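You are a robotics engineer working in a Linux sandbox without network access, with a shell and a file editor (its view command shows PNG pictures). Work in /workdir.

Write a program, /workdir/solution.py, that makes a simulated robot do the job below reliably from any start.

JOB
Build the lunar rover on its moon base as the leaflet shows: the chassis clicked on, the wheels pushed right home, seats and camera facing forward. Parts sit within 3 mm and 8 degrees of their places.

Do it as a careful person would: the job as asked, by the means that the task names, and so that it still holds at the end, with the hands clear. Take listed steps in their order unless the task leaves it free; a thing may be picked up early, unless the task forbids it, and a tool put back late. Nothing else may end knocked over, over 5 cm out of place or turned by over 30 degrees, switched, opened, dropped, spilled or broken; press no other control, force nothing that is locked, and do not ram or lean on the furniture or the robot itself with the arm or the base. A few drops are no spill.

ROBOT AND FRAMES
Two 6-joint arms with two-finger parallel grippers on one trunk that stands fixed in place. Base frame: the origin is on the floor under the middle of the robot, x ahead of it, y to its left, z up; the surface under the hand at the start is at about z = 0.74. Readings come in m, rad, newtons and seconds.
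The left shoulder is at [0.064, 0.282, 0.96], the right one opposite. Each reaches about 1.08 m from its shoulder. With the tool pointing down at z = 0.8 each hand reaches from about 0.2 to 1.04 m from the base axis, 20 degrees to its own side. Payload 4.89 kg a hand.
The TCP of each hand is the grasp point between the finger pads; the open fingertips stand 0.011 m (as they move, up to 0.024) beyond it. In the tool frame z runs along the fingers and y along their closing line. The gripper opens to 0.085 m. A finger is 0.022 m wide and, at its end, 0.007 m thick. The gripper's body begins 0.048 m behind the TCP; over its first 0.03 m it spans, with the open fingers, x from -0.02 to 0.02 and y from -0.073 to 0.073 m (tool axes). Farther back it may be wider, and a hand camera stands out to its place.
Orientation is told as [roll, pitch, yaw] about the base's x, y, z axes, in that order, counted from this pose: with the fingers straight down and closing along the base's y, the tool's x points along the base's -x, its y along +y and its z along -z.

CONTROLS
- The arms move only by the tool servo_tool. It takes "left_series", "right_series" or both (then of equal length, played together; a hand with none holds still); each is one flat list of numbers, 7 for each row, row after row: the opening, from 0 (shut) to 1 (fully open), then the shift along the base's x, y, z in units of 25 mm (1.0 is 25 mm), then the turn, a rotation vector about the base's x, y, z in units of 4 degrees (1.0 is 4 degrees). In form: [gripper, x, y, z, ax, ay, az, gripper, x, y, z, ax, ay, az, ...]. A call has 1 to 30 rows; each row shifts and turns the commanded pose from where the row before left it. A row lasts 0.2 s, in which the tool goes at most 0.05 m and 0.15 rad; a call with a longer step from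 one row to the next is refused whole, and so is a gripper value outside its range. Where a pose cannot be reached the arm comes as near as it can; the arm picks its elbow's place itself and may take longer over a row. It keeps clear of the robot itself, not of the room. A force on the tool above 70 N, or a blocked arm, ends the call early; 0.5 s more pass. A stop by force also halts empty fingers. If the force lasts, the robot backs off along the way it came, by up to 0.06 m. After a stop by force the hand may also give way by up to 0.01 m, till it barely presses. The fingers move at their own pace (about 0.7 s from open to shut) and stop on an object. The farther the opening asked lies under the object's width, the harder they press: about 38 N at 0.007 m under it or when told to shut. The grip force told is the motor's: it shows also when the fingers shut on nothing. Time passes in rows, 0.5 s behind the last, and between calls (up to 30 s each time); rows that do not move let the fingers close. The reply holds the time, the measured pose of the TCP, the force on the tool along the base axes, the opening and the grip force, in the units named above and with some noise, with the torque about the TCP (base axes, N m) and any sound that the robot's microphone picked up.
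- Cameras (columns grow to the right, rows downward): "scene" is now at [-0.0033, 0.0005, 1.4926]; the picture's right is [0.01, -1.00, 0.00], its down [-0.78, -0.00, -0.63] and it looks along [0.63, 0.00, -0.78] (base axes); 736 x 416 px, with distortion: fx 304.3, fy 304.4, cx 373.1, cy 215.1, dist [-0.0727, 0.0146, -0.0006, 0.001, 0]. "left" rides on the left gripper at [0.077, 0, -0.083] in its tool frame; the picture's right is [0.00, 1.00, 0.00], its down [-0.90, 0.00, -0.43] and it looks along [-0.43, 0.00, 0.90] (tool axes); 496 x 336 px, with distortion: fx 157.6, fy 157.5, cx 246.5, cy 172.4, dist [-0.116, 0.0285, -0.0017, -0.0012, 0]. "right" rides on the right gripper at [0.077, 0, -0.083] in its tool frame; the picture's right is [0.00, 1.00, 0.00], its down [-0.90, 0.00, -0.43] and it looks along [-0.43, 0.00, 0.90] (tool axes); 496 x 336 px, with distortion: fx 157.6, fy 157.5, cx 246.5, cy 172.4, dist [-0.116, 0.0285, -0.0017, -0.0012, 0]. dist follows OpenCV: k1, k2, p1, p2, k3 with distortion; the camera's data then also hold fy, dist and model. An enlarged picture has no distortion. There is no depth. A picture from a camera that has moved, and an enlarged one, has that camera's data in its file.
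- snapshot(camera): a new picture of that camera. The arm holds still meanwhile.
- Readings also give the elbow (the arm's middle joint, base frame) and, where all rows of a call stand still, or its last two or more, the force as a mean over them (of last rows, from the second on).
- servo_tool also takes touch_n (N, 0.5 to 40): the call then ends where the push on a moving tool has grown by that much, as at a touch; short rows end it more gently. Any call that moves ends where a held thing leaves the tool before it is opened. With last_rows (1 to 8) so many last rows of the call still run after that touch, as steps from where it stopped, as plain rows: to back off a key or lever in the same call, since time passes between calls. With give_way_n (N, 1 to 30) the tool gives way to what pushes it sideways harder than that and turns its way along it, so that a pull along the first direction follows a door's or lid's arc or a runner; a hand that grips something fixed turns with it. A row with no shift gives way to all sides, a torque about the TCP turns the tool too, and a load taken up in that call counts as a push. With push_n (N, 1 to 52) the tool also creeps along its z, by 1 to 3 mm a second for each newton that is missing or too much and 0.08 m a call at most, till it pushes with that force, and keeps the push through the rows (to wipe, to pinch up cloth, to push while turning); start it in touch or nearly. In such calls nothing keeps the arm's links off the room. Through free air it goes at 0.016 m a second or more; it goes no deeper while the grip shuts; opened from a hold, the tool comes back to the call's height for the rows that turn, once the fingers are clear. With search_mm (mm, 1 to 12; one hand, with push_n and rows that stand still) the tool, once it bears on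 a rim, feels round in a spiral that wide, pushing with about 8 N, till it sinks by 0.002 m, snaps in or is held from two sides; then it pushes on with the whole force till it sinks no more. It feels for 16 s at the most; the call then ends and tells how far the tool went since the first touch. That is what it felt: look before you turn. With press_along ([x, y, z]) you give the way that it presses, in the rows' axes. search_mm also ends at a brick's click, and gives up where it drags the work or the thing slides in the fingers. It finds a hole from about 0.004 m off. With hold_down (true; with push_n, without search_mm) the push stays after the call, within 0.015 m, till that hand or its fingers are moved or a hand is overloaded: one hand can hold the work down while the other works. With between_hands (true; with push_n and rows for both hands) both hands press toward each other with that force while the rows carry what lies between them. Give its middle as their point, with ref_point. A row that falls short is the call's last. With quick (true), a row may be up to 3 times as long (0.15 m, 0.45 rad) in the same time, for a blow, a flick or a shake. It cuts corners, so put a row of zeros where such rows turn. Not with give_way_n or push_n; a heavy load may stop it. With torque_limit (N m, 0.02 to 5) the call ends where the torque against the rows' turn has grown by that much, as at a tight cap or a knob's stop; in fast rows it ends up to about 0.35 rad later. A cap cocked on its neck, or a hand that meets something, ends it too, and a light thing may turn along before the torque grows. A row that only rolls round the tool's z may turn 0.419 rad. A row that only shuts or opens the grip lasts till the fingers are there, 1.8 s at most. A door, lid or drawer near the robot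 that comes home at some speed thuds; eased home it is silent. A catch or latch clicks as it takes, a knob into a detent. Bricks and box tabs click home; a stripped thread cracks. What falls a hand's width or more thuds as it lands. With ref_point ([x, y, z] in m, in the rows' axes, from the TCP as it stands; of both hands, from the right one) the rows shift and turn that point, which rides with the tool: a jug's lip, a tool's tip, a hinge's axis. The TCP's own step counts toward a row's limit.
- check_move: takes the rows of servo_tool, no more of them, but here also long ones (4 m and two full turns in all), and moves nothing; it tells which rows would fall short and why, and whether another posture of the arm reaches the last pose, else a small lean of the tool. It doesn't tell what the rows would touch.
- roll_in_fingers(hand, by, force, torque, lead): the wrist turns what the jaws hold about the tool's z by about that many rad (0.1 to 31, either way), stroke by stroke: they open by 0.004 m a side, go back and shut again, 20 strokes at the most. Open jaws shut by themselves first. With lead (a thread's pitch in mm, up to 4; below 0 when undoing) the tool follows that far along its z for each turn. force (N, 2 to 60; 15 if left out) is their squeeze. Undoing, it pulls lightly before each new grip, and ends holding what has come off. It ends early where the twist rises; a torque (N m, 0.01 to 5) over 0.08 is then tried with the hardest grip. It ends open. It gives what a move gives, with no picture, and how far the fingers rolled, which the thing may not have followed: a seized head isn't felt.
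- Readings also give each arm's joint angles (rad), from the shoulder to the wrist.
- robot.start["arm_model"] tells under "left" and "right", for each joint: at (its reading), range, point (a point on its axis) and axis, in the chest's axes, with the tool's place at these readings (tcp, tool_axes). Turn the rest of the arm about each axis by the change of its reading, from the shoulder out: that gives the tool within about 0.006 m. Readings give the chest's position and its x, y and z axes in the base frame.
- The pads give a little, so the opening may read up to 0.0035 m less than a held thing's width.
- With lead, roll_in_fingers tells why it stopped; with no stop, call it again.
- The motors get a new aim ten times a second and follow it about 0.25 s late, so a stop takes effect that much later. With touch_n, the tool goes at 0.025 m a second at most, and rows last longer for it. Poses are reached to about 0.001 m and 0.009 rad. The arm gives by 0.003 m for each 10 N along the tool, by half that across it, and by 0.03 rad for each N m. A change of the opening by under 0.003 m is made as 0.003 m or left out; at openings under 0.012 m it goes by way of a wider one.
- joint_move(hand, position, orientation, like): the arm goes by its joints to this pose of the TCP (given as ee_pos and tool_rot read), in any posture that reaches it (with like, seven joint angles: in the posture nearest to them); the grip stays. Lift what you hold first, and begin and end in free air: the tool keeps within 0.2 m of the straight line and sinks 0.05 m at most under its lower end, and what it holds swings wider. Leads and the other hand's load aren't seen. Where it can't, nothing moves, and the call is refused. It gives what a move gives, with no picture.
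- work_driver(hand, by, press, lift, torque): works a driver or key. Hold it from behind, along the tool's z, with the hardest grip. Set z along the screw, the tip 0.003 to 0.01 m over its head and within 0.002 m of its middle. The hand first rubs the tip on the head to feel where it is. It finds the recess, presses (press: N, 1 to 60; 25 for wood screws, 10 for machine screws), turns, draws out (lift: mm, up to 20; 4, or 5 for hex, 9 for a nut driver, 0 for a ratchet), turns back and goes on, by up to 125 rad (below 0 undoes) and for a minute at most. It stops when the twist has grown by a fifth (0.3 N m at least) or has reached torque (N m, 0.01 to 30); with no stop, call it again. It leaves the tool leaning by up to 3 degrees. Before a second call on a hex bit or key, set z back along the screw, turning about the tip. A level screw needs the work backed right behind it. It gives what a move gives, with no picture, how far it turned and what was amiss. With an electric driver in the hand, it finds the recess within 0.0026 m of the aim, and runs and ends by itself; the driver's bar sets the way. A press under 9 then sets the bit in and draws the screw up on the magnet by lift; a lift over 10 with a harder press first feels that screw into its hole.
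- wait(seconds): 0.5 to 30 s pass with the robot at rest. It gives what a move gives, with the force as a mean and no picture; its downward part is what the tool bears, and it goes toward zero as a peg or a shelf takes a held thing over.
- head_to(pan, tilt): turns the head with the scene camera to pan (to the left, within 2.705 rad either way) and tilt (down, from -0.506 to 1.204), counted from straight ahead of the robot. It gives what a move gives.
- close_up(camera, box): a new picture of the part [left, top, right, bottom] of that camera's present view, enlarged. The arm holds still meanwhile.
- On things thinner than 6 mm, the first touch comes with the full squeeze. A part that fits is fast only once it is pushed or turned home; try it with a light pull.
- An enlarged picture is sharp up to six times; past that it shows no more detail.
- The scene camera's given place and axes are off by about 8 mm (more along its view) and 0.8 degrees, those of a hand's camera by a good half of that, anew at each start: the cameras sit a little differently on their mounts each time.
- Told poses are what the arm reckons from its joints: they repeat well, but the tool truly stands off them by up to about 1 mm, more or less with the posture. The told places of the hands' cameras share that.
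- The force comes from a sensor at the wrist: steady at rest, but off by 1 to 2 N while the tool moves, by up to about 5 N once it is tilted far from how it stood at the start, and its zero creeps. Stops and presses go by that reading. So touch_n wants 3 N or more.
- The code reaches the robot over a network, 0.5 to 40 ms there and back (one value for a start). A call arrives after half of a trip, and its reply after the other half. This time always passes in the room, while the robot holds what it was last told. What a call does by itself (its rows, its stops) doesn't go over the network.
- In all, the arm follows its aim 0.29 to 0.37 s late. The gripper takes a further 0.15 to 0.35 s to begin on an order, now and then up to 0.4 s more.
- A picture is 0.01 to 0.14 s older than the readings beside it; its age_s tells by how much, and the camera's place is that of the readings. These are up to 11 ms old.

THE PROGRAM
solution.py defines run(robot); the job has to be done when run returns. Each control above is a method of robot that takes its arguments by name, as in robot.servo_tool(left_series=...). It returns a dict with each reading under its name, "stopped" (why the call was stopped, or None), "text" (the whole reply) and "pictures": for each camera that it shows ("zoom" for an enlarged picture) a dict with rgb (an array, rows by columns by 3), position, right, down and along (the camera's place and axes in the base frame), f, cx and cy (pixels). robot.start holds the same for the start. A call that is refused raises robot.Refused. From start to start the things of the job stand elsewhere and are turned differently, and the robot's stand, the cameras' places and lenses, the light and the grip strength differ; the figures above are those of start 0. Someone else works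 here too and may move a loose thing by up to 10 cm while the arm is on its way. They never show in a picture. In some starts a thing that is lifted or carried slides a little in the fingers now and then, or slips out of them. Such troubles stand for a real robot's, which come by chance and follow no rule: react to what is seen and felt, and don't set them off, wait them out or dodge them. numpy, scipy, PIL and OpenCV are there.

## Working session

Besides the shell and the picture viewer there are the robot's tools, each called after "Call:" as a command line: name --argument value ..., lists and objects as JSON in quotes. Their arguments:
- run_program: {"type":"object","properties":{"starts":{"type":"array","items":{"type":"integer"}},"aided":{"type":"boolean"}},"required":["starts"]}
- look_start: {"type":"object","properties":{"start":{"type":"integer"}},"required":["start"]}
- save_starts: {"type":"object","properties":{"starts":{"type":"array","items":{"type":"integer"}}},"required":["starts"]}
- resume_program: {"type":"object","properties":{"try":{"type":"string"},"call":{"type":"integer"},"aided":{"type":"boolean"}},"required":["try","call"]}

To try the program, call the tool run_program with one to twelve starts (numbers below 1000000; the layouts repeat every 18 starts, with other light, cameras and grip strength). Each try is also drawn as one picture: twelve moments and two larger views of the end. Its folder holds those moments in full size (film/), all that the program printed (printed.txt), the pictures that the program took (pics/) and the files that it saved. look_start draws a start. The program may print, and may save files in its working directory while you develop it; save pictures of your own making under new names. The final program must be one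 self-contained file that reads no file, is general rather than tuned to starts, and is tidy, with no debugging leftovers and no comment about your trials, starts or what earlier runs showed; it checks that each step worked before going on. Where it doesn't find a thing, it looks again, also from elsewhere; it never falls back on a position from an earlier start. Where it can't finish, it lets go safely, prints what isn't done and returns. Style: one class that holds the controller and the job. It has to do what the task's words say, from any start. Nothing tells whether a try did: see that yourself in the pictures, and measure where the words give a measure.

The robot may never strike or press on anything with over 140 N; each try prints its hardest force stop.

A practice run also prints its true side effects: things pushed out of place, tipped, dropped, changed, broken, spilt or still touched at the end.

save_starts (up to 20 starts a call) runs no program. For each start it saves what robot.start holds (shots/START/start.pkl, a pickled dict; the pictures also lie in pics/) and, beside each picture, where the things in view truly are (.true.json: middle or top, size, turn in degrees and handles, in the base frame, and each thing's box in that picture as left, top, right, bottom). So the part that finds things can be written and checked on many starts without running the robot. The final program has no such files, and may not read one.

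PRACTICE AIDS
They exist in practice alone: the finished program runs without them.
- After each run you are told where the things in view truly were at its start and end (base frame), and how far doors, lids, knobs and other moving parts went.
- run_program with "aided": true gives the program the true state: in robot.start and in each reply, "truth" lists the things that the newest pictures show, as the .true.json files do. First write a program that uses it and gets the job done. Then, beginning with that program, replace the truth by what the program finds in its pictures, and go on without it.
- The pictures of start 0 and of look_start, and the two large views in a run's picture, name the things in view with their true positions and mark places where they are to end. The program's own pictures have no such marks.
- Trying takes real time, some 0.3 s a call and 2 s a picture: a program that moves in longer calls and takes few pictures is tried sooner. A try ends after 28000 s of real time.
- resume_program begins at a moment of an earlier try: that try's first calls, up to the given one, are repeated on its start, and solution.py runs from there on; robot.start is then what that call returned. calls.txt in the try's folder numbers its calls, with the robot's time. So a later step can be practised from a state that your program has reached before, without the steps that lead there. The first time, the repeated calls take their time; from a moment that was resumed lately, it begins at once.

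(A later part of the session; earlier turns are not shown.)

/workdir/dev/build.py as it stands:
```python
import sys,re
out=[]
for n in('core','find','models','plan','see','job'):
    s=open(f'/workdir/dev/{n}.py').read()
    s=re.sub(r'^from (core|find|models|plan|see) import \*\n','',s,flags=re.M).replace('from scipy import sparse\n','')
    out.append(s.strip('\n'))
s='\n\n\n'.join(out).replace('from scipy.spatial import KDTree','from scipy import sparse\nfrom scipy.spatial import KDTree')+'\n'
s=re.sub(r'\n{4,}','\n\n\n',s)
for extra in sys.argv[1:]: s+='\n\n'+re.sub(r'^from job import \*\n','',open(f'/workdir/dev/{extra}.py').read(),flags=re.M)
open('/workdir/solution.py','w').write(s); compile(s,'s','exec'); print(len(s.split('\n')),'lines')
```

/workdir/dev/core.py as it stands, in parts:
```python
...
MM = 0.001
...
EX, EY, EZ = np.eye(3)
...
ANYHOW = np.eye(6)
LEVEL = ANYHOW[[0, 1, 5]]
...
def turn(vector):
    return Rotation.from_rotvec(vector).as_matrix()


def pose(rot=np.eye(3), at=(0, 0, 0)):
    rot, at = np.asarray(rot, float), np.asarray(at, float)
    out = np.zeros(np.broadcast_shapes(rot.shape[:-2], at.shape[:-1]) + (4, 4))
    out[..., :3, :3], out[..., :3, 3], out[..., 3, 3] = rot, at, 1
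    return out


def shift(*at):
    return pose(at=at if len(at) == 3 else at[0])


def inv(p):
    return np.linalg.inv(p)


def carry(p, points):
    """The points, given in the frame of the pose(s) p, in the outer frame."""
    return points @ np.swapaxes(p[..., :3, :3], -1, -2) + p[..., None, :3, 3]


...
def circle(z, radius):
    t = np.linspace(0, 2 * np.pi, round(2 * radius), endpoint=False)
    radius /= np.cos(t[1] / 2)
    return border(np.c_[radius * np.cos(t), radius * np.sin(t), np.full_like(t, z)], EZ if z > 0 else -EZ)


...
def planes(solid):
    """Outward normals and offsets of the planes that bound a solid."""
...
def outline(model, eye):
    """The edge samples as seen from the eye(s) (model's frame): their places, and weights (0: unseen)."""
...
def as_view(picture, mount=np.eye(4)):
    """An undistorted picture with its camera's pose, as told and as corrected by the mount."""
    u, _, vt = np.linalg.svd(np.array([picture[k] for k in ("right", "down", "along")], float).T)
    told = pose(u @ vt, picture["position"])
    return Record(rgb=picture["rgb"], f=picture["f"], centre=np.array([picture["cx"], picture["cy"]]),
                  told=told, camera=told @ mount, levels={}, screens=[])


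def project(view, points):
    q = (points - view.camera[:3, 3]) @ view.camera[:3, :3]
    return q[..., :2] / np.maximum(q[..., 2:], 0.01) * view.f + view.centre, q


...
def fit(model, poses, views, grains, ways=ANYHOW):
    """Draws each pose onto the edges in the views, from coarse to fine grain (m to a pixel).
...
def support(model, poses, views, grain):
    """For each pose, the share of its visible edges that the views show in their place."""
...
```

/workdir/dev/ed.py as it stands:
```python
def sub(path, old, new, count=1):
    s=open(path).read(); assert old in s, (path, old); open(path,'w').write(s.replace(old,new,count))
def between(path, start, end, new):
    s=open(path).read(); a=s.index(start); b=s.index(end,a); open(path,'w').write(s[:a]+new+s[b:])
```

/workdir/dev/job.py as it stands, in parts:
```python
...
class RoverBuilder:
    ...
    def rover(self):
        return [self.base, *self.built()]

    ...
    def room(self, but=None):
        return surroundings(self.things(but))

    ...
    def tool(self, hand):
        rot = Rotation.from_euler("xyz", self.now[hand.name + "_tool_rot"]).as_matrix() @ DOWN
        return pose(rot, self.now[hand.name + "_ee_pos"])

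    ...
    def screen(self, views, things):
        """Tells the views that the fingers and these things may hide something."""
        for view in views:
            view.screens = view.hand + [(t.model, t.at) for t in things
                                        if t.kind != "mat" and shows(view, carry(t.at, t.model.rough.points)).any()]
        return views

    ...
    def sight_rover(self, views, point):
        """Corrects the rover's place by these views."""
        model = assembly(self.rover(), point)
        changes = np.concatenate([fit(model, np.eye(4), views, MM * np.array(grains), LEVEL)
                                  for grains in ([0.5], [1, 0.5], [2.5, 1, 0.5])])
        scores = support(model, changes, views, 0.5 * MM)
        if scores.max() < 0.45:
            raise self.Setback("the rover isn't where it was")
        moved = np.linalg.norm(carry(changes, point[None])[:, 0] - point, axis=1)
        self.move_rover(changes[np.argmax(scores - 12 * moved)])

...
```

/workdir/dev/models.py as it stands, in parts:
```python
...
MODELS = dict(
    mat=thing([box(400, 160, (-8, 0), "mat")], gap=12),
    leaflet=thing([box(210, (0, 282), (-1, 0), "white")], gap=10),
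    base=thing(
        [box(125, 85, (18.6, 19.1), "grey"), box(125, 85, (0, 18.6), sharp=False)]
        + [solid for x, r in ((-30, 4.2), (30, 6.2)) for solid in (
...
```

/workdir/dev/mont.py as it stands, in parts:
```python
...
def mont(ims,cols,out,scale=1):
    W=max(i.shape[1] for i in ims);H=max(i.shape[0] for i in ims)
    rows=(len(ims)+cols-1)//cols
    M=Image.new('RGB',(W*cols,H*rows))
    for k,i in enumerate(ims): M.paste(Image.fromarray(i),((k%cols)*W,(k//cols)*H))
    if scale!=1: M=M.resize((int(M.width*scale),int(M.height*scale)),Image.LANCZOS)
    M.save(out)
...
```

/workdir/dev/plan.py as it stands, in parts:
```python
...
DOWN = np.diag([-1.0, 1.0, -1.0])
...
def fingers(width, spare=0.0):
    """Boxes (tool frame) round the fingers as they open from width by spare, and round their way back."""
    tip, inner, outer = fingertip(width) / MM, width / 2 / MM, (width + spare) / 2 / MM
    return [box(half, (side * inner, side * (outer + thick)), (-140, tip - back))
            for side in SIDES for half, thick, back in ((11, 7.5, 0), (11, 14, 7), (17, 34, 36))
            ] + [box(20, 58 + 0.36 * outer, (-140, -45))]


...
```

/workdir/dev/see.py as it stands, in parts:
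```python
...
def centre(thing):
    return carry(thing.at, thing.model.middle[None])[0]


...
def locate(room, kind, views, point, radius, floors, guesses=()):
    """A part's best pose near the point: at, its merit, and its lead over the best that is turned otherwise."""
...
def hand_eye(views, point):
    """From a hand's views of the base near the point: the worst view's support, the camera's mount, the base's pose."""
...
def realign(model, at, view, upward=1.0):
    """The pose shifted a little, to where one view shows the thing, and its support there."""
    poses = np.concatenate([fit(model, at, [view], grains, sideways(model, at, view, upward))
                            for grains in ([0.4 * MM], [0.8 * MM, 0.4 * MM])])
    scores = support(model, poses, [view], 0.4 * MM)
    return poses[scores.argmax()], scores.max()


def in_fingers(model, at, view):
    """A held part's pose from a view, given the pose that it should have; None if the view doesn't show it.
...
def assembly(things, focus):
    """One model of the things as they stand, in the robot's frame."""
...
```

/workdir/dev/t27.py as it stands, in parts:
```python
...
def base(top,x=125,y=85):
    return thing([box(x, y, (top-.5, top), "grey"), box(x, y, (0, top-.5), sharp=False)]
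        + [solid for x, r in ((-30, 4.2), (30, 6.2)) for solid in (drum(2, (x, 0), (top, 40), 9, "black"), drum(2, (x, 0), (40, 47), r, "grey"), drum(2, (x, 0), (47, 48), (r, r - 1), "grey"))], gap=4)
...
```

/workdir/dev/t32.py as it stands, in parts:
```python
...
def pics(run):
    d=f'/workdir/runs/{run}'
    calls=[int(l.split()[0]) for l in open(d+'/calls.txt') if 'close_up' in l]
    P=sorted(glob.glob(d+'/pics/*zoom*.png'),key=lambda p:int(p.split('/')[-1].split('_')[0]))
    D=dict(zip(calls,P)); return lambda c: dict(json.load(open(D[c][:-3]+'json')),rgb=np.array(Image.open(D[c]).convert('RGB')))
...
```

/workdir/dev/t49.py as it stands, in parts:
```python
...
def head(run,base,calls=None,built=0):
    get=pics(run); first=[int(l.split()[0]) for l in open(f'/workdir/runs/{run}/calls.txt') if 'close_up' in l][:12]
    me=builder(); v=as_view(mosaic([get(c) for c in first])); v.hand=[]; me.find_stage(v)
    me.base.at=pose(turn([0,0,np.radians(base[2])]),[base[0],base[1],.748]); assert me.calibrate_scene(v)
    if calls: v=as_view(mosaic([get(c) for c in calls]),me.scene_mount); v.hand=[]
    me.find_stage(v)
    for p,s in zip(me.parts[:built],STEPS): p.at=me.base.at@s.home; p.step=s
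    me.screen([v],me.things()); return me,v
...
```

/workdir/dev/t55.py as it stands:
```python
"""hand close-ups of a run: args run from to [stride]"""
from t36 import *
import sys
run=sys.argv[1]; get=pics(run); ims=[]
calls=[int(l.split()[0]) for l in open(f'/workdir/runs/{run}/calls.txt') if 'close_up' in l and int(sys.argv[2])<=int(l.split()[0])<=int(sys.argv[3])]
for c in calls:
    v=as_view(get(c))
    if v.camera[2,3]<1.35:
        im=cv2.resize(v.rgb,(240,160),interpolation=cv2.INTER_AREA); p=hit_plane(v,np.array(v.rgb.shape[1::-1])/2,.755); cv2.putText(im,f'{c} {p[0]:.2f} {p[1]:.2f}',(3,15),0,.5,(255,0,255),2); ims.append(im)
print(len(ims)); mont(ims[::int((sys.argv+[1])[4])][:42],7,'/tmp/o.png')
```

Call:
run_program --starts '[4005,4002,4008,4004,4006,4009]'

```text
start 4005: the program ran to its end; ended at 987 s after 553 calls; force stops 0; side effects: none; picture: runs/039_start4005/film.png
truly, at the start (base frame, m): moon base middle [0.693, -0.028, 0.772], turned -89.0 degrees; rover wheel middle [0.497, -0.299, 0.772], turned -90.0 degrees; rover wheel middle [0.557, -0.299, 0.772], turned -90.0 degrees; rover wheel middle [0.497, -0.399, 0.772], turned -90.0 degrees; rover wheel middle [0.557, -0.399, 0.772], turned -90.0 degrees; rover seat middle [0.643, 0.276, 0.767], turned 74.0 degrees; rover seat middle [0.467, 0.316, 0.759], turned -108.0 degrees; control console middle [0.548, 0.227, 0.763], turned 42.0 degrees; sample chest middle [0.468, 0.235, 0.758], turned -29.0 degrees; rover camera middle [0.516, 0.118, 0.767], turned 12.0 degrees; battery block middle [0.516, 0.023, 0.763], turned 137.0 degrees; solar roof middle [0.646, -0.241, 0.755], turned -177.0 degrees; aerial mast middle [0.822, -0.384, 0.748], turned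 92.0 degrees; aerial dish middle [0.691, -0.497, 0.763], turned -115.0 degrees; rover chassis middle [0.706, 0.187, 0.76], turned -179.0 degrees; rover board middle [0.612, -0.1, 0.748], turned -90.0 degrees
truly, at the end (base frame, m): moon base middle [0.692, -0.028, 0.772], turned -88.0 degrees; rover wheel middle [0.734, 0.037, 0.793], turned -88.0 degrees; rover wheel middle [0.647, 0.035, 0.793], turned -88.0 degrees; rover wheel middle [0.738, -0.091, 0.793], turned -88.0 degrees; rover wheel middle [0.651, -0.093, 0.793], turned -88.0 degrees; rover seat middle [0.678, -0.037, 0.819], turned -88.0 degrees; rover seat middle [0.707, -0.036, 0.819], turned -88.0 degrees; control console middle [0.691, -0.005, 0.815], turned -89.0 degrees; sample chest middle [0.69, 0.027, 0.81], turned -88.0 degrees; rover camera middle [0.69, 0.065, 0.819], turned -88.0 degrees; battery block middle [0.694, -0.08, 0.815], turned 92.0 degrees; solar roof middle [0.694, -0.08, 0.829], turned -88.0 degrees; aerial mast middle [0.695, -0.116, 0.836], turned 106.0 degrees; aerial dish middle [0.695, -0.116, 0.877], turned -83.0 degrees; rover chassis middle [0.692, -0.028, 0.8], turned -88.0 degrees
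The rover is built.

start 4002: the program ran to its end; ended at 996 s after 546 calls; force stops 0; side effects: none; picture: runs/039_start4002/film.png
truly, at the start (base frame, m): moon base middle [0.654, 0.034, 0.772], turned -90.0 degrees; rover wheel middle [0.52, -0.165, 0.772], turned -90.0 degrees; rover wheel middle [0.58, -0.165, 0.772], turned -90.0 degrees; rover wheel middle [0.52, -0.265, 0.772], turned -90.0 degrees; rover wheel middle [0.58, -0.265, 0.772], turned -90.0 degrees; rover seat middle [0.57, 0.379, 0.767], turned 125.0 degrees; rover seat middle [0.539, 0.436, 0.767], turned -80.0 degrees; control console middle [0.659, 0.329, 0.763], turned 28.0 degrees; sample chest middle [0.618, 0.442, 0.756], turned -179.0 degrees; rover camera middle [0.611, 0.252, 0.767], turned 157.0 degrees; battery block middle [0.776, 0.155, 0.763], turned -7.0 degrees; solar roof middle [0.522, -0.012, 0.755], turned -132.0 degrees; aerial mast middle [0.718, -0.135, 0.784], turned 14.0 degrees; aerial dish middle [0.737, -0.305, 0.763], turned -134.0 degrees; rover chassis middle [0.757, 0.361, 0.76], turned 86.0 degrees; rover board middle [0.634, 0.034, 0.748], turned -90.0 degrees
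truly, at the end (base frame, m): moon base middle [0.654, 0.034, 0.772], turned -90.0 degrees; rover wheel middle [0.697, 0.098, 0.793], turned -90.0 degrees; rover wheel middle [0.611, 0.098, 0.793], turned -90.0 degrees; rover wheel middle [0.697, -0.03, 0.793], turned -90.0 degrees; rover wheel middle [0.611, -0.03, 0.793], turned -90.0 degrees; rover seat middle [0.639, 0.025, 0.819], turned -90.0 degrees; rover seat middle [0.668, 0.025, 0.819], turned -90.0 degrees; control console middle [0.654, 0.057, 0.815], turned -90.0 degrees; sample chest middle [0.654, 0.089, 0.81], turned 89.0 degrees; rover camera middle [0.654, 0.127, 0.819], turned -92.0 degrees; battery block middle [0.654, -0.018, 0.815], turned -90.0 degrees; solar roof middle [0.654, -0.018, 0.829], turned -90.0 degrees; aerial mast middle [0.654, -0.054, 0.836], turned 106.0 degrees; aerial dish middle [0.654, -0.054, 0.877], turned -120.0 degrees; rover chassis middle [0.654, 0.034, 0.8], turned -90.0 degrees
Setback: the battery isn't where it was
The rover is built.

start 4008: the program ran to its end; ended at 966 s after 526 calls; force stops 0; side effects: none; picture: runs/039_start4008/film.png
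truly, at the start (base frame, m): moon base middle [0.732, 0.094, 0.772], turned 170.0 degrees; rover wheel middle [0.597, -0.149, 0.772], turned -90.0 degrees; rover wheel middle [0.657, -0.149, 0.772], turned -90.0 degrees; rover wheel middle [0.597, -0.249, 0.772], turned -90.0 degrees; rover wheel middle [0.657, -0.249, 0.772], turned -90.0 degrees; rover seat middle [0.637, 0.474, 0.752], turned 172.0 degrees; rover seat middle [0.584, 0.449, 0.767], turned -165.0 degrees; control console middle [0.696, 0.31, 0.763], turned -55.0 degrees; sample chest middle [0.57, 0.342, 0.758], turned 149.0 degrees; rover camera middle [0.651, 0.246, 0.767], turned -84.0 degrees; battery block middle [0.565, 0.244, 0.763], turned 176.0 degrees; solar roof middle [0.689, -0.07, 0.755], turned -130.0 degrees; aerial mast middle [0.538, -0.328, 0.776], turned -172.0 degrees; aerial dish middle [0.836, -0.223, 0.763], turned 154.0 degrees; rover chassis middle [0.781, 0.417, 0.76], turned -173.0 degrees; rover board middle [0.712, 0.05, 0.748], turned -90.0 degrees
truly, at the end (base frame, m): moon base middle [0.732, 0.094, 0.772], turned 170.0 degrees; rover wheel middle [0.787, 0.04, 0.793], turned -10.0 degrees; rover wheel middle [0.803, 0.125, 0.793], turned 170.0 degrees; rover wheel middle [0.661, 0.063, 0.793], turned -10.0 degrees; rover wheel middle [0.676, 0.148, 0.793], turned -10.0 degrees; rover seat middle [0.721, 0.082, 0.819], turned 170.0 degrees; rover seat middle [0.726, 0.11, 0.819], turned 170.0 degrees; control console middle [0.754, 0.09, 0.815], turned 170.0 degrees; sample chest middle [0.786, 0.084, 0.81], turned 170.0 degrees; rover camera middle [0.823, 0.077, 0.819], turned 169.0 degrees; battery block middle [0.68, 0.103, 0.815], turned 170.0 degrees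; solar roof middle [0.68, 0.103, 0.829], turned 170.0 degrees; aerial mast middle [0.645, 0.109, 0.836], turned -173.0 degrees; aerial dish middle [0.645, 0.109, 0.877], turned 174.0 degrees; rover chassis middle [0.732, 0.094, 0.8], turned 170.0 degrees
The rover is built.

start 4004: the program ran to its end; ended at 973 s after 523 calls; force stops 0; side effects: none; picture: runs/039_start4004/film.png
truly, at the start (base frame, m): moon base middle [0.582, -0.05, 0.772], turned -90.0 degrees; rover wheel middle [0.447, -0.249, 0.772], turned -90.0 degrees; rover wheel middle [0.507, -0.249, 0.772], turned -90.0 degrees; rover wheel middle [0.447, -0.349, 0.772], turned -90.0 degrees; rover wheel middle [0.507, -0.349, 0.772], turned -90.0 degrees; rover seat middle [0.483, 0.3, 0.767], turned -106.0 degrees; rover seat middle [0.423, 0.302, 0.767], turned 31.0 degrees; control console middle [0.513, 0.348, 0.763], turned -3.0 degrees; sample chest middle [0.463, 0.213, 0.758], turned 24.0 degrees; rover camera middle [0.499, 0.159, 0.767], turned -141.0 degrees; battery block middle [0.39, 0.114, 0.76], turned -93.0 degrees; solar roof middle [0.714, -0.308, 0.755], turned -175.0 degrees; aerial mast middle [0.71, -0.106, 0.784], turned 52.0 degrees; aerial dish middle [0.473, -0.48, 0.756], turned -151.0 degrees; rover chassis middle [0.622, 0.22, 0.76], turned -87.0 degrees; rover leaflet middle [0.888, -0.091, 0.873], turned -83.0 degrees
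truly, at the end (base frame, m): moon base middle [0.581, -0.05, 0.772], turned -90.0 degrees; rover wheel middle [0.625, 0.014, 0.793], turned -90.0 degrees; rover wheel middle [0.538, 0.014, 0.793], turned -90.0 degrees; rover wheel middle [0.625, -0.114, 0.793], turned -90.0 degrees; rover wheel middle [0.538, -0.114, 0.793], turned -90.0 degrees; rover seat middle [0.567, -0.06, 0.819], turned -90.0 degrees; rover seat middle [0.596, -0.059, 0.819], turned -89.0 degrees; control console middle [0.581, -0.028, 0.815], turned -90.0 degrees; sample chest middle [0.581, 0.005, 0.81], turned -90.0 degrees; rover camera middle [0.582, 0.042, 0.819], turned -90.0 degrees; battery block middle [0.581, -0.102, 0.815], turned -90.0 degrees; solar roof middle [0.581, -0.102, 0.829], turned -90.0 degrees; aerial mast middle [0.581, -0.139, 0.836], turned 124.0 degrees; aerial dish middle [0.581, -0.139, 0.877], turned -31.0 degrees; rover chassis middle [0.581, -0.05, 0.8], turned -90.0 degrees
The rover is built.

start 4006: the program ran to its end; ended at 1227 s after 711 calls; force stops 0; side effects: none; picture: runs/039_start4006/film.png
truly, at the start (base frame, m): moon base middle [0.665, -0.02, 0.772], turned 7.0 degrees; rover wheel middle [0.535, -0.274, 0.772], turned -89.0 degrees; rover wheel middle [0.594, -0.273, 0.772], turned -89.0 degrees; rover wheel middle [0.536, -0.374, 0.772], turned -89.0 degrees; rover wheel middle [0.596, -0.373, 0.772], turned -89.0 degrees; rover seat middle [0.608, 0.273, 0.767], turned -54.0 degrees; rover seat middle [0.551, 0.302, 0.767], turned 55.0 degrees; control console middle [0.545, 0.246, 0.763], turned -32.0 degrees; sample chest middle [0.627, 0.31, 0.758], turned 131.0 degrees; rover camera middle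 [0.584, 0.122, 0.767], turned -83.0 degrees; battery block middle [0.489, 0.208, 0.763], turned -22.0 degrees; solar roof middle [0.492, -0.415, 0.755], turned 164.0 degrees; aerial mast middle [0.528, -0.196, 0.784], turned -96.0 degrees; aerial dish middle [0.731, -0.486, 0.757], turned -130.0 degrees; rover chassis middle [0.766, 0.245, 0.76], turned -158.0 degrees; rover board middle [0.647, -0.074, 0.748], turned -89.0 degrees
truly, at the end (base frame, m): moon base middle [0.664, -0.02, 0.772], turned 7.0 degrees; rover wheel middle [0.596, 0.016, 0.793], turned 7.0 degrees; rover wheel middle [0.606, -0.07, 0.793], turned 7.0 degrees; rover wheel middle [0.723, 0.031, 0.793], turned 7.0 degrees; rover wheel middle [0.733, -0.055, 0.793], turned 7.0 degrees; rover seat middle [0.675, -0.033, 0.819], turned 6.0 degrees; rover seat middle [0.672, -0.004, 0.819], turned 7.0 degrees; control console middle [0.642, -0.023, 0.815], turned 7.0 degrees; sample chest middle [0.61, -0.026, 0.81], turned -173.0 degrees; rover camera middle [0.572, -0.031, 0.819], turned 7.0 degrees; battery block middle [0.716, -0.013, 0.815], turned 7.0 degrees; solar roof middle [0.716, -0.013, 0.829], turned -173.0 degrees; aerial mast middle [0.752, -0.009, 0.836], turned -99.0 degrees; aerial dish middle [0.751, -0.009, 0.877], turned 174.0 degrees; rover chassis middle [0.664, -0.02, 0.8], turned 7.0 degrees
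Setback: the chassis doesn't go home
Setback: the chassis slipped out of the fingers
Setback: the seat isn't where it was
The rover is built.

start 4009: the program ran to its end; ended at 967 s after 526 calls; force stops 0; side effects: none; picture: runs/039_start4009/film.png
truly, at the start (base frame, m): moon base middle [0.632, 0.05, 0.772], turned -90.0 degrees; rover wheel middle [0.497, -0.149, 0.772], turned -90.0 degrees; rover wheel middle [0.557, -0.149, 0.772], turned -90.0 degrees; rover wheel middle [0.497, -0.249, 0.772], turned -90.0 degrees; rover wheel middle [0.557, -0.249, 0.772], turned -90.0 degrees; rover seat middle [0.567, 0.4, 0.767], turned -82.0 degrees; rover seat middle [0.496, 0.36, 0.767], turned 88.0 degrees; control console middle [0.503, 0.319, 0.763], turned 170.0 degrees; sample chest middle [0.568, 0.449, 0.758], turned 37.0 degrees; rover camera middle [0.576, 0.221, 0.767], turned -4.0 degrees; battery block middle [0.443, 0.058, 0.761], turned -98.0 degrees; solar roof middle [0.756, -0.22, 0.755], turned -160.0 degrees; aerial mast middle [0.75, -0.14, 0.784], turned -73.0 degrees; aerial dish middle [0.613, -0.27, 0.763], turned -149.0 degrees; rover chassis middle [0.672, 0.32, 0.76], turned -87.0 degrees; rover board middle [0.612, 0.05, 0.748], turned -90.0 degrees
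truly, at the end (base frame, m): moon base middle [0.631, 0.05, 0.772], turned -90.0 degrees; rover wheel middle [0.674, 0.114, 0.793], turned -90.0 degrees; rover wheel middle [0.588, 0.114, 0.793], turned -90.0 degrees; rover wheel middle [0.675, -0.014, 0.793], turned -90.0 degrees; rover wheel middle [0.588, -0.014, 0.793], turned -90.0 degrees; rover seat middle [0.646, 0.041, 0.819], turned -89.0 degrees; rover seat middle [0.617, 0.041, 0.819], turned -90.0 degrees; control console middle [0.631, 0.072, 0.815], turned -90.0 degrees; sample chest middle [0.631, 0.105, 0.81], turned -90.0 degrees; rover camera middle [0.631, 0.143, 0.819], turned -90.0 degrees; battery block middle [0.632, -0.002, 0.815], turned -89.0 degrees; solar roof middle [0.632, -0.002, 0.829], turned -90.0 degrees; aerial mast middle [0.631, -0.038, 0.836], turned -1.0 degrees; aerial dish middle [0.631, -0.038, 0.877], turned -120.0 degrees; rover chassis middle [0.631, 0.05, 0.8], turned -90.0 degrees
The rover is built.
```

```bash
cd /workdir/dev; export PYTHONPATH=.:$PYTHONPATH; awk '$4=="head_to"{printf "%s(%s) ",$1,$2}' ../runs/039_start4006/calls.txt; echo; python t55.py 039_start4006 44 215 1
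```

```text
3(7.0) 144(232.7) 177(278.7) 417(725.1) 
39
```

View /tmp/o.png

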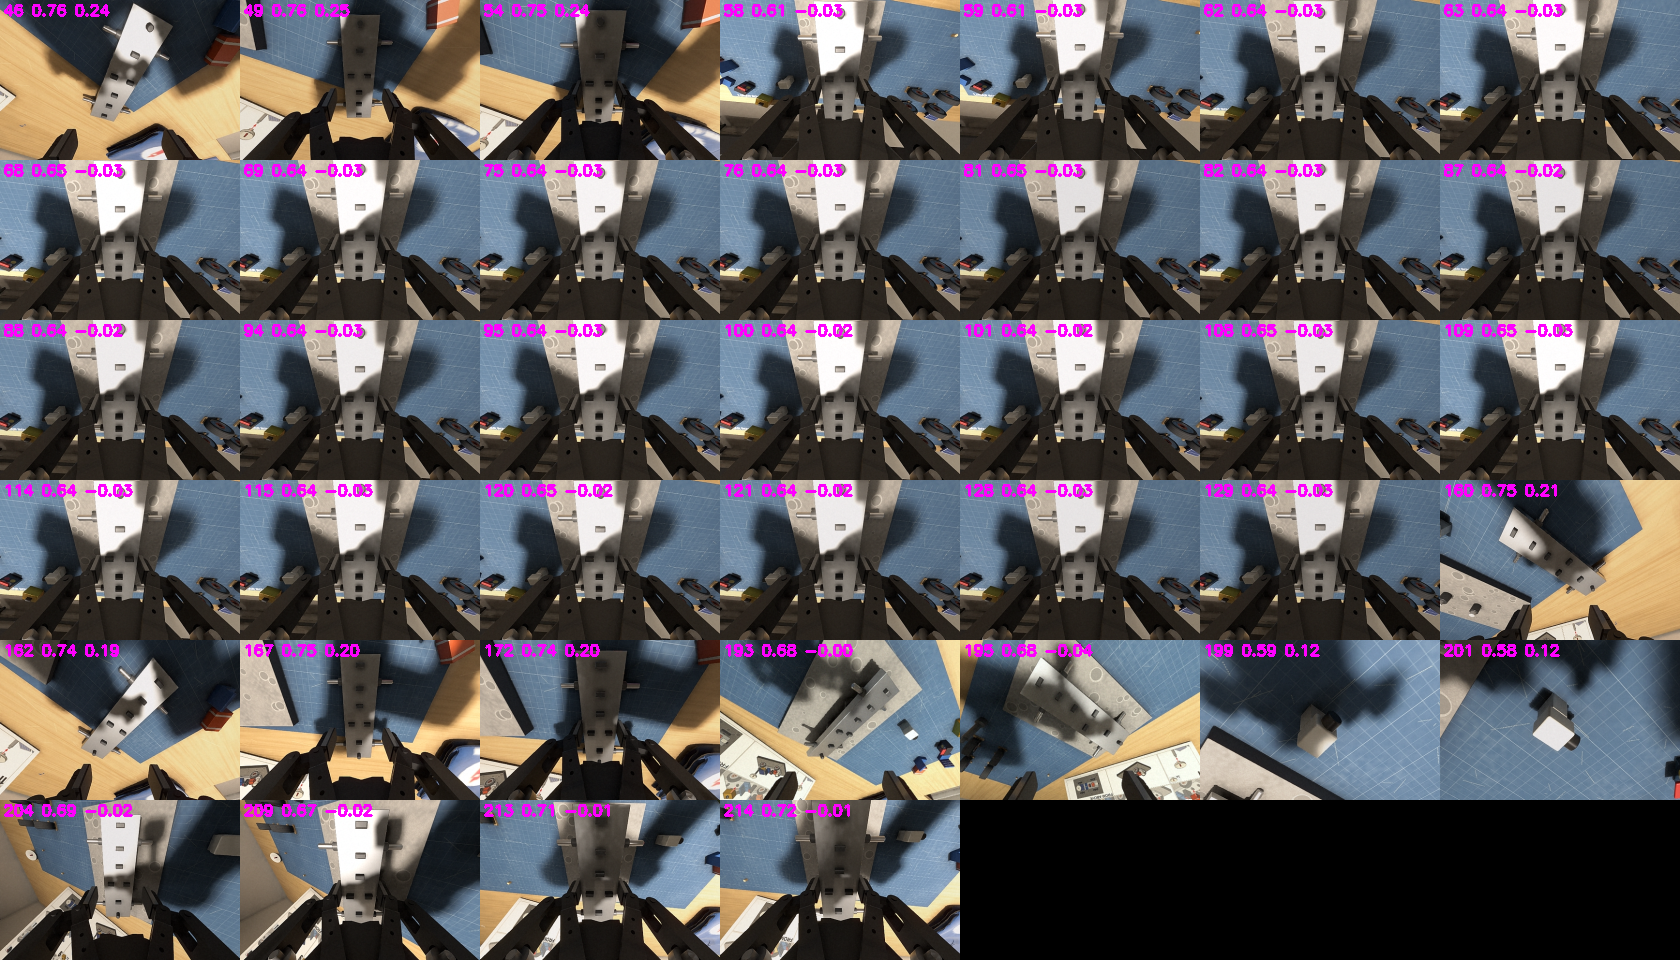

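```bash
cd /workdir/dev; export PYTHONPATH=.:$PYTHONPATH
cat > t59.py <<'E'
from t49 import *
run='039_start4006'; me,v=head(run,(.665,-.02,7)); get=pics(run)
C=[int(l.split()[0]) for l in open(f'/workdir/runs/{run}/calls.txt') if 'close_up' in l]; print(C[12:28])
def V(c,m=np.eye(4)):
    v=as_view(get(c),m); v.hand=[]; return v
s,mount,at=hand_eye(me.screen([V(c) for c in C[12:16]],[]),centre(me.base)); print(s,at[:3,3],at[:3,0])
s2,mount2,at2=hand_eye(me.screen([V(c) for c in C[17:21]],[]),centre(me.base)); print(s2,at2[:3,3],at2[:3,0])
if at2[0,0]<0: at2=at2@pose(turn(np.pi*EZ))
me.base.at=at2
eye=me.hands[1].eye; M=MODELS['chassis']
def H(c):
    v=V(c,mount); v.tool=v.told@inv(eye); v.hand=[(Record(hulls=[planes(s) for s in fingers(.053)], solids=[]), v.tool)]; me.screen([v],[]); return v
def d(p): return f"{(p[:3,3]*1e3).round(1)} {np.degrees(Rotation.from_matrix(p[:3,:3]).as_rotvec()).round(1)}"
vs=[H(c) for c in C[22:24]]; f=locate(me.room(),'chassis',vs,np.array([.766,.245,.76]),.02,[.746]); print('examine',f.merit,d(f.at))
v=H(54); a,s=realign(M,f.at,v,.2); held=inv(v.tool)@a; print('held',s,d(pose(DOWN)@held)); h0=held
ims=[]
for c in (58,62,68,75,81,87,94,100,108,114,120,128):
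    v=H(c); a=in_fingers(M,v.tool@held,v); held=inv(v.tool)@a
    free=fit(M,[shift(0,0,z*MM)@a for z in(-6,-3,0,3,6)],[v],[1.5*MM,.8*MM,.4*MM]); sc=support(M,free,[v],.4*MM); b=free[sc.argmax()]
    w=H(c+1); me.screen([v,w],[Record(kind='chassis',model=M,at=a)]); old=me.base.at; me.sight_rover([v,w],a[:3,3]); me.screen([v],[])
    print(c,'in base',d(inv(me.base.at)@a),f'{support(M,a,[v],.4*MM)[0]:.2f} free',d(inv(me.base.at)@b),f'{sc.max():.2f} base',d(inv(at2)@me.base.at))
    if c in(58,62,75,128):
        im=cv2.resize(v.rgb,None,fx=1.6,fy=1.6,interpolation=cv2.INTER_CUBIC)
        for mm,p,col in((M,a,(255,0,255)),(me.base.model,me.base.at,(0,255,0))):
            pts,wt=outline(mm,carry(inv(p),v.camera[None,:3,3])); 
            for q in ((project(v,carry(p,pts[0][wt[0]>0]))[0]+.5)*1.6).astype(int): cv2.circle(im,tuple(map(int,q)),1,col,-1)
        ims.append(im)
mont(ims,2,'/tmp/o.png')
E
python t59.py; sed -n '56,80p' ../runs/039_start4006/calls.txt | tr '\n' ';'
```

```text
[17, 21, 23, 27, 28, 31, 33, 35, 37, 38, 42, 46, 49, 54, 58, 59]
0.8095315180602318 [ 0.665 -0.02   0.748] [0.993 0.119 0.   ]
0.8206419115868947 [ 0.665 -0.019  0.748] [0.992 0.13  0.   ]
examine 0.7704457420952557 [766.7 245.6 748. ] [   0.2    0.2 -157.8]
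held 0.6606495082125002 [ -0.4   0.5 -24.4] [   0.3    0.2 -179.7]
58 in base [ 1.9  0.1 93. ] [-0.4  0.2  1.2] 0.69 free [ 1.9  0.7 93.2] [0.1 0.7 0.5] 0.84 base [-0.9 -1.2  0. ] [ 0.  -0.  -0.7]
62 in base [ 9.5 -1.1 52.2] [-0.4  0.1  0.2] 0.73 free [ 9.4 -0.4 52.2] [ 0.3  0.5 -0.6] 0.90 base [-0.9 -1.3  0. ] [ 0.  -0.  -0.7]
68 in base [ 9.7 -0.9 49. ] [-0.4  0.1  0.2] 0.72 free [ 9.6 -0.3 49.1] [ 0.2  0.7 -0.6] 0.90 base [-0.9 -1.4  0. ] [ 0.  -0.  -0.7]
75 in base [ 6.8 -0.8 49.1] [-0.4  0.2  0.2] 0.71 free [ 6.7 -0.1 49.1] [ 0.2  0.7 -0.6] 0.90 base [-0.9 -1.4  0. ] [ 0.  -0.  -0.7]
81 in base [10.3 -0.4 49.1] [-0.3  0.5  0.3] 0.72 free [10.3  0.2 49.3] [ 0.3  1.1 -0.6] 0.90 base [-0.9 -1.4  0. ] [ 0.  -0.  -0.7]
87 in base [ 8.2  2.5 49.9] [-0.3  0.2  0.3] 0.72 free [ 8.1  3.1 50. ] [ 0.3  0.7 -0.6] 0.89 base [-0.9 -1.3  0. ] [ 0.  -0.  -0.7]
94 in base [ 7.8 -2.1 49.2] [0.3 0.4 0.4] 0.72 free [ 7.7 -1.4 49.4] [ 0.9  1.2 -0.5] 0.88 base [-0.9 -1.4  0. ] [ 0.  -0.  -0.7]
100 in base [ 6.3  2.5 49.1] [ 0.2 -0.1  0.4] 0.72 free [ 6.2  3.1 49.4] [ 0.8  0.7 -0.5] 0.88 base [-0.9 -1.4  0. ] [ 0.  -0.  -0.7]
108 in base [10.9 -1.6 49.4] [-0.2  0.3  0.4] 0.73 free [10.9 -1.  49.6] [ 0.4  1.  -0.5] 0.89 base [-0.9 -1.4  0. ] [ 0.  -0.  -0.7]
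114 in base [ 6.6 -1.7 49.3] [-0.2  0.1  0.4] 0.72 free [ 6.6 -1.  49.5] [ 0.4  0.8 -0.4] 0.90 base [-0.9 -1.5  0. ] [ 0.  -0.  -0.7]
120 in base [10.4  2.1 49.8] [-0.2  0.1  0.4] 0.70 free [10.4  2.8 50.1] [ 0.4  0.7 -0.5] 0.89 base [-0.9 -1.4  0. ] [ 0.  -0.  -0.7]
128 in base [ 4.8 -0.7 49.2] [-0.2 -0.4  0.4] 0.70 free [ 4.8  0.  49.6] [ 0.4  0.2 -0.4] 0.90 base [-0.9 -1.3  0. ] [-0.  -0.  -0.7]
56 114.7 s servo_tool;57 116.6 s servo_tool;58 116.6 s close_up;59 116.6 s close_up;60 118.1 s servo_tool;61 120.6 s servo_tool;62 120.6 s close_up;63 120.7 s close_up;64 122.2 s servo_tool;65 124.0 s servo_tool;66 127.0 s servo_tool;67 128.1 s servo_tool;68 128.1 s close_up;69 128.1 s close_up;70 129.7 s servo_tool;71 130.7 s servo_tool;72 132.5 s servo_tool;73 135.5 s servo_tool;74 136.6 s servo_tool;75 136.6 s close_up;76 136.6 s close_up;77 138.2 s servo_tool;78 139.9 s servo_tool;79 143.0 s servo_tool;80 144.1 s servo_tool;
```

View /tmp/o.png

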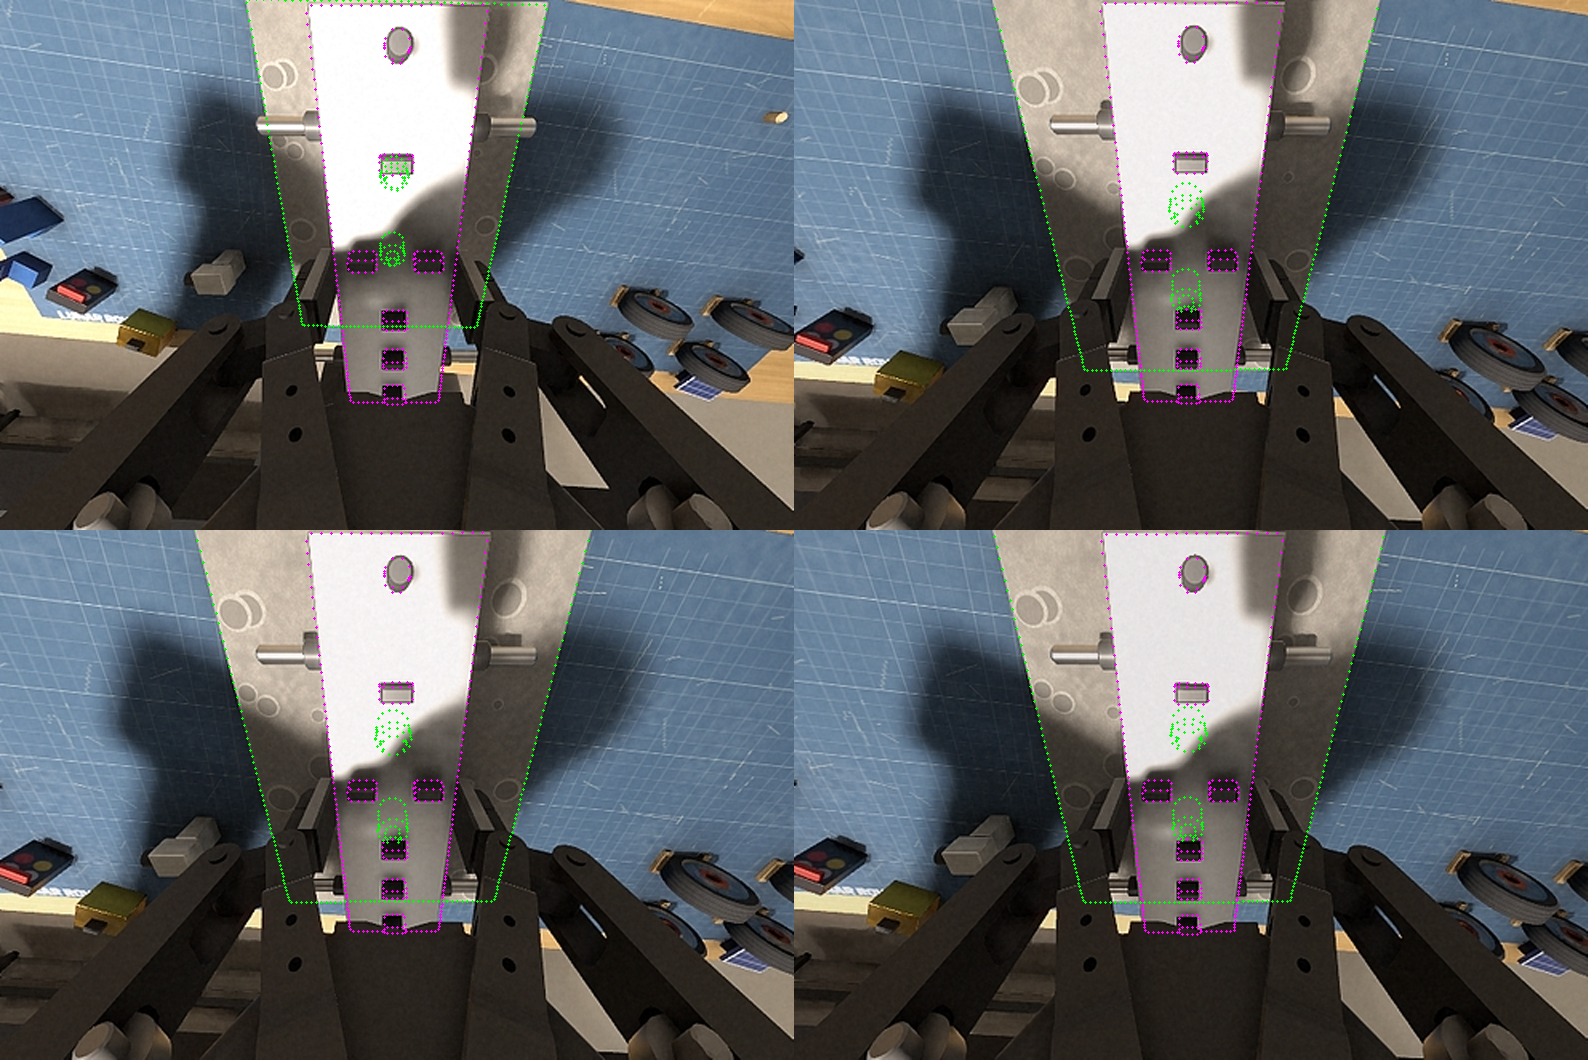

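```bash
cd /workdir/dev; export PYTHONPATH=.:$PYTHONPATH; sed -n '/^def support/,/^def calibrate/p' core.py
sed -n '1,/^ims=/p' t59.py > t60.py; cat >> t60.py <<'E'
R=np.random.default_rng(0)
for k in range(10):
    me.base.at=pose(turn([0,0,R.normal(0,.004)]))@pose(at2[:3,:3]); me.base.at[:3,3]=at2[:3,3]+R.normal(0,.4*MM,3)*[1,1,0]
    v=H(58); w=H(59); a=in_fingers(M,v.tool@h0@shift(R.normal(0,.3*MM,3)),v); me.screen([v,w],[Record(kind='chassis',model=M,at=a)]); point=carry(a,M.middle[None])[0]-.008*EZ
    model=assembly(me.rover(),point); ch=np.concatenate([fit(model,np.eye(4),[v,w],MM*np.array(g),LEVEL) for g in ([.5],[1,.5],[2.5,1,.5])]+[[np.eye(4)]])
    print((inv(at2)@a)[:3,3].round(4),support(model,ch,[v,w],.5*MM).round(2),[((inv(at2)@c@me.base.at)[:2,3]*1e3).round(1) for c in ch])
E
python t60.py
```

```text
def support(model, poses, views, grain):
    """For each pose, the share of its visible edges that the views show in their place."""
    poses = np.reshape(poses, (-1, 4, 4))
    hits = total = 0
    for view in views:
        f = match_edges(model, poses, level(view, carry(poses, model.middle[None]).mean((0, 1)), grain), 2.0)
        hits = hits + np.sum(f.weight * np.minimum(1, 1.3 * f.sure) * np.exp(-(f.miss / 1.3) ** 2), 1)
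        total = total + f.weight.sum(1)
    return hits / (total + 1)


def mosaic(pictures):
    """One view from overlapping enlargements that one camera took from one place."""
    f = np.median([p["f"] for p in pictures])
    corners = np.array([(np.array([(0, 0), p["rgb"].shape[1::-1]]) - (p["cx"], p["cy"])) * f / p["f"]
                        for p in pictures])
    centre = -corners[:, 0].min(0)
    size = tuple(int(n) for n in corners[:, 1].max(0) + centre)
    total, weights = np.zeros(size[::-1] + (3,), np.float32), np.zeros(size[::-1] + (1,), np.float32)
    for p in pictures:
        k = f / p["f"]
        warp = np.array([[k, 0, centre[0] - k * p["cx"]], [0, k, centre[1] - k * p["cy"]]])
        ramps = [np.minimum(np.arange(n), np.arange(n)[::-1]) ** 2 for n in p["rgb"].shape[:2]]
        weight = cv2.warpAffine(np.outer(*ramps).astype(np.float32), warp, size)[..., None]
        total += cv2.warpAffine(p["rgb"], warp, size, flags=cv2.INTER_CUBIC, borderMode=cv2.BORDER_REPLICATE) * weight
        weights += weight
    rgb = np.round(total / np.maximum(weights, 1e-6)).astype(np.uint8)
    return dict(pictures[0], rgb=rgb, f=f, cx=centre[0], cy=centre[1])


def calibrate(views, things, grains, doubt):
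[17, 21, 23, 27, 28, 31, 33, 35, 37, 38, 42, 46, 49, 54, 58, 59]
0.8095315180602318 [ 0.665 -0.02   0.748] [0.993 0.119 0.   ]
0.8206419115868947 [ 0.665 -0.019  0.748] [0.992 0.13  0.   ]
examine 0.7704457420952557 [766.7 245.6 748. ] [   0.2    0.2 -157.8]
held 0.6606495082125002 [ -0.4   0.5 -24.4] [   0.3    0.2 -179.7]
[ 0.001 -0.001  0.093] [0.93 0.94 0.93 0.29] [array([ 0.7, -1.2]), array([-0.9, -1.2]), array([ 2.6, -1.2]), array([-0. ,  0.3])]
[ 0.001 -0.001  0.093] [0.93 0.92 0.93 0.46] [array([ 3.2, -1.2]), array([ 1.2, -1.2]), array([ 2.7, -1.2]), array([-0.3, -0.5])]
[ 0.001 -0.001  0.093] [0.93 0.94 0.94 0.46] [array([ 0.6, -1.2]), array([ 3.5, -1.2]), array([ 3.5, -1.2]), array([-0.3, -0.2])]
[ 0.001 -0.001  0.093] [0.94 0.94 0.93 0.29] [array([-1. , -1.2]), array([-0.9, -1.2]), array([ 2.7, -1.2]), array([-0.2,  0.2])]
[ 0.001 -0.001  0.093] [0.94 0.94 0.93 0.49] [array([-1. , -1.2]), array([-0.9, -1.2]), array([ 2.7, -1.2]), array([ 0. , -0.4])]
[ 0.001 -0.001  0.093] [0.95 0.95 0.95 0.35] [array([ 7.8, -1.3]), array([ 7.7, -1.3]), array([ 7.7, -1.3]), array([-0.3, -0. ])]
[ 0.001 -0.001  0.094] [0.94 0.93 0.93 0.33] [array([ 3.8, -1.3]), array([ 2.7, -1.2]), array([ 2.6, -1.2]), array([0.3, 0.1])]
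[ 0.001 -0.001  0.093] [0.93 0.93 0.93 0.46] [array([ 3.2, -1.2]), array([ 2.8, -1.2]), array([ 2.7, -1.2]), array([ 0.1, -0.5])]
[ 0.001 -0.001  0.093] [0.93 0.93 0.93 0.5 ] [array([ 2.5, -1.2]), array([ 2.7, -1.2]), array([ 2.7, -1.2]), array([ 0.2, -0.5])]
[ 0.001 -0.001  0.093] [0.95 0.95 0.95 0.41] [array([ 7.8, -1.3]), array([ 7.7, -1.3]), array([ 7.7, -1.3]), array([ 0.1, -0.1])]
```

```bash
cd /workdir/dev; export PYTHONPATH=.:$PYTHONPATH; sed -n '/^def fit(/,/^def support/p' core.py
python - <<'E'
from ed import *
between('job.py','        """Corrects the rover\'s place by these views."""','        scores = support(model, changes','''        """Corrects the rover's place by these views, and no more than they call for: its ends may be hidden."""
        model, across = assembly(self.rover(), point), np.array([[*self.base.at[:3, 1], 0, 0, 0], ANYHOW[5]])
        trials = [([1, 0.5], across), ([0.5], LEVEL), ([1, 0.5], LEVEL), ([2.5, 1, 0.5], LEVEL)]
        changes = np.concatenate([fit(model, np.eye(4), views, MM * np.array(grains), ways) for grains, ways in trials])
''')
between('t60.py','    model=assembly','\0' if 0 else '    print(','    me.sight_rover([v,w],point)\n')
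s=open('t60.py').read(); s=s[:s.rindex('    print(')]+"    print(d(inv(at2)@me.base.at))\n"; open('t60.py','w').write(s)
E
python t60.py | tail -10
```

```text
def fit(model, poses, views, grains, ways=ANYHOW):
    """Draws each pose onto the edges in the views, from coarse to fine grain (m to a pixel).

    ways holds the moves that it may make, each as a shift and a turn about its middle. Round things don't spin.
    """
    poses = np.array(poses, float).reshape(-1, 4, 4)
    ways = np.array(ways) / np.repeat([1, model.size], 3)
    for grain in grains:
        levels = [level(v, carry(poses, model.middle[None]).mean((0, 1)), grain) for v in views]
        for reach in (5, 3.5, 2.5):
            pivot = carry(poses, model.middle[None])
            found = [match_edges(model, poses, v, reach) for v in levels]
            f = Record(**{k: np.concatenate([getattr(m, k) for m in found], 1) for k in vars(found[0])})
            rows = np.concatenate([f.gradient, np.cross(f.points - pivot, f.gradient)], -1) @ ways.T
            damping, miss = 0.05 * np.mean(f.gradient ** 2) * np.eye(len(ways)), f.miss
            for spread in (2.0, 1.0, 1.0):
                weighted = np.swapaxes(rows * trust(f, reach * spread)[..., None], 1, 2)
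                amounts = np.linalg.solve(weighted @ rows + damping, weighted @ miss[..., None])
                f.miss = miss - (rows @ amounts)[..., 0]
            step, axis = amounts[..., 0] @ ways, poses[:, :3, 2] * model.round
            step[:, 3:] -= axis * np.sum(axis * step[:, 3:], 1, keepdims=True)
            poses = shift(pivot[:, 0] + step[:, :3]) @ pose(turn(step[:, 3:])) @ shift(-pivot[:, 0]) @ poses
    return poses


def support(model, poses, views, grain):
[-0.9 -1.2  0. ] [-0.  -0.  -0.7]
[-0.3 -1.2  0. ] [ 0.  -0.  -0.7]
[-0.3 -1.2  0. ] [ 0.  -0.  -0.7]
[-0.9 -1.2  0. ] [-0.  -0.  -0.7]
[ 0.  -1.2  0. ] [ 0.  -0.  -0.7]
[-0.3 -1.2 -0. ] [ 0.  -0.  -0.7]
[ 0.3 -1.2 -0. ] [ 0.  -0.  -0.7]
[ 0.1 -1.2  0. ] [-0.  -0.  -0.7]
[ 0.2 -1.2  0. ] [ 0.  -0.  -0.7]
[ 0.1 -1.2  0. ] [ 0.  -0.  -0.7]
```

```bash
cd /workdir/dev; python build.py debug; cat sm.py
```

```text
1927 lines
"""summary of debug logs: python sm.py RUNPREFIX"""
import sys,glob,re
for d in sorted(glob.glob(f'/workdir/runs/{sys.argv[1]}*')):
    try: L=open(d+'/log.txt').read().split('\n')
    except OSError: continue
    print('==',d.split('/')[-1],L[-2][-60:] if len(L)>1 else '', [l.split('mem')[1] for l in L if 'mem ' in l][-1:])
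    step=''; n=0; notes=[]
    def flush():
        if n>1 or notes: print(f'   {step}: probes {n}',' | '.join(notes))
    for l in L:
        t=l[10:].strip(); c=l[5:10].strip()
        if t.startswith('STEP'): flush(); step=c+' '+t[5:]; n=0; notes=[]
        elif t.startswith('contact 4.5'): n+=1
        elif t.startswith(('SETBACK','>','in_fingers NONE')) or 'plan' in t and 'NONE' in t: notes.append(c+' '+t[:150])
        elif t.startswith("plan") and "drag" in t: notes.append(t)
        elif t.startswith("plan") and max(map(int,re.search(r'tilt (\d+)/(\d+)',t).groups()))>25: notes.append(t[5:-5])
        elif t.startswith('locate') and int(re.search(r' n(\d)',t).group(1))>2: notes.append(t[:40])
        elif t.startswith('in_place'):
            v=[float(x) for x in re.search(r'\[(.*)\]',t).group(1).split()]
            if 'False' in t or max(v[:2])<.5: notes.append(t)
        elif t.startswith('rover') and float(re.search(r'sup ([\d.]+)',t).group(1))<.56: notes.append(t[:45])
        elif t.startswith('realign') and float(re.search(r' s([\d.]+)',t).group(1))<.48: notes.append(t[:45])
        elif t.startswith('held'):
            dd=max(abs(float(x)) for x in re.search(r'd\[(.*?)\]',t).group(1).split()); e=re.search(r'err \[(.*?)\]',t)
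            s=float(re.search(r'sup ([\d.]+)',t).group(1))
            if dd>1.5 or s<.42 or e and max(abs(float(x)) for x in e.group(1).split())>2: notes.append(t)
    flush()
```

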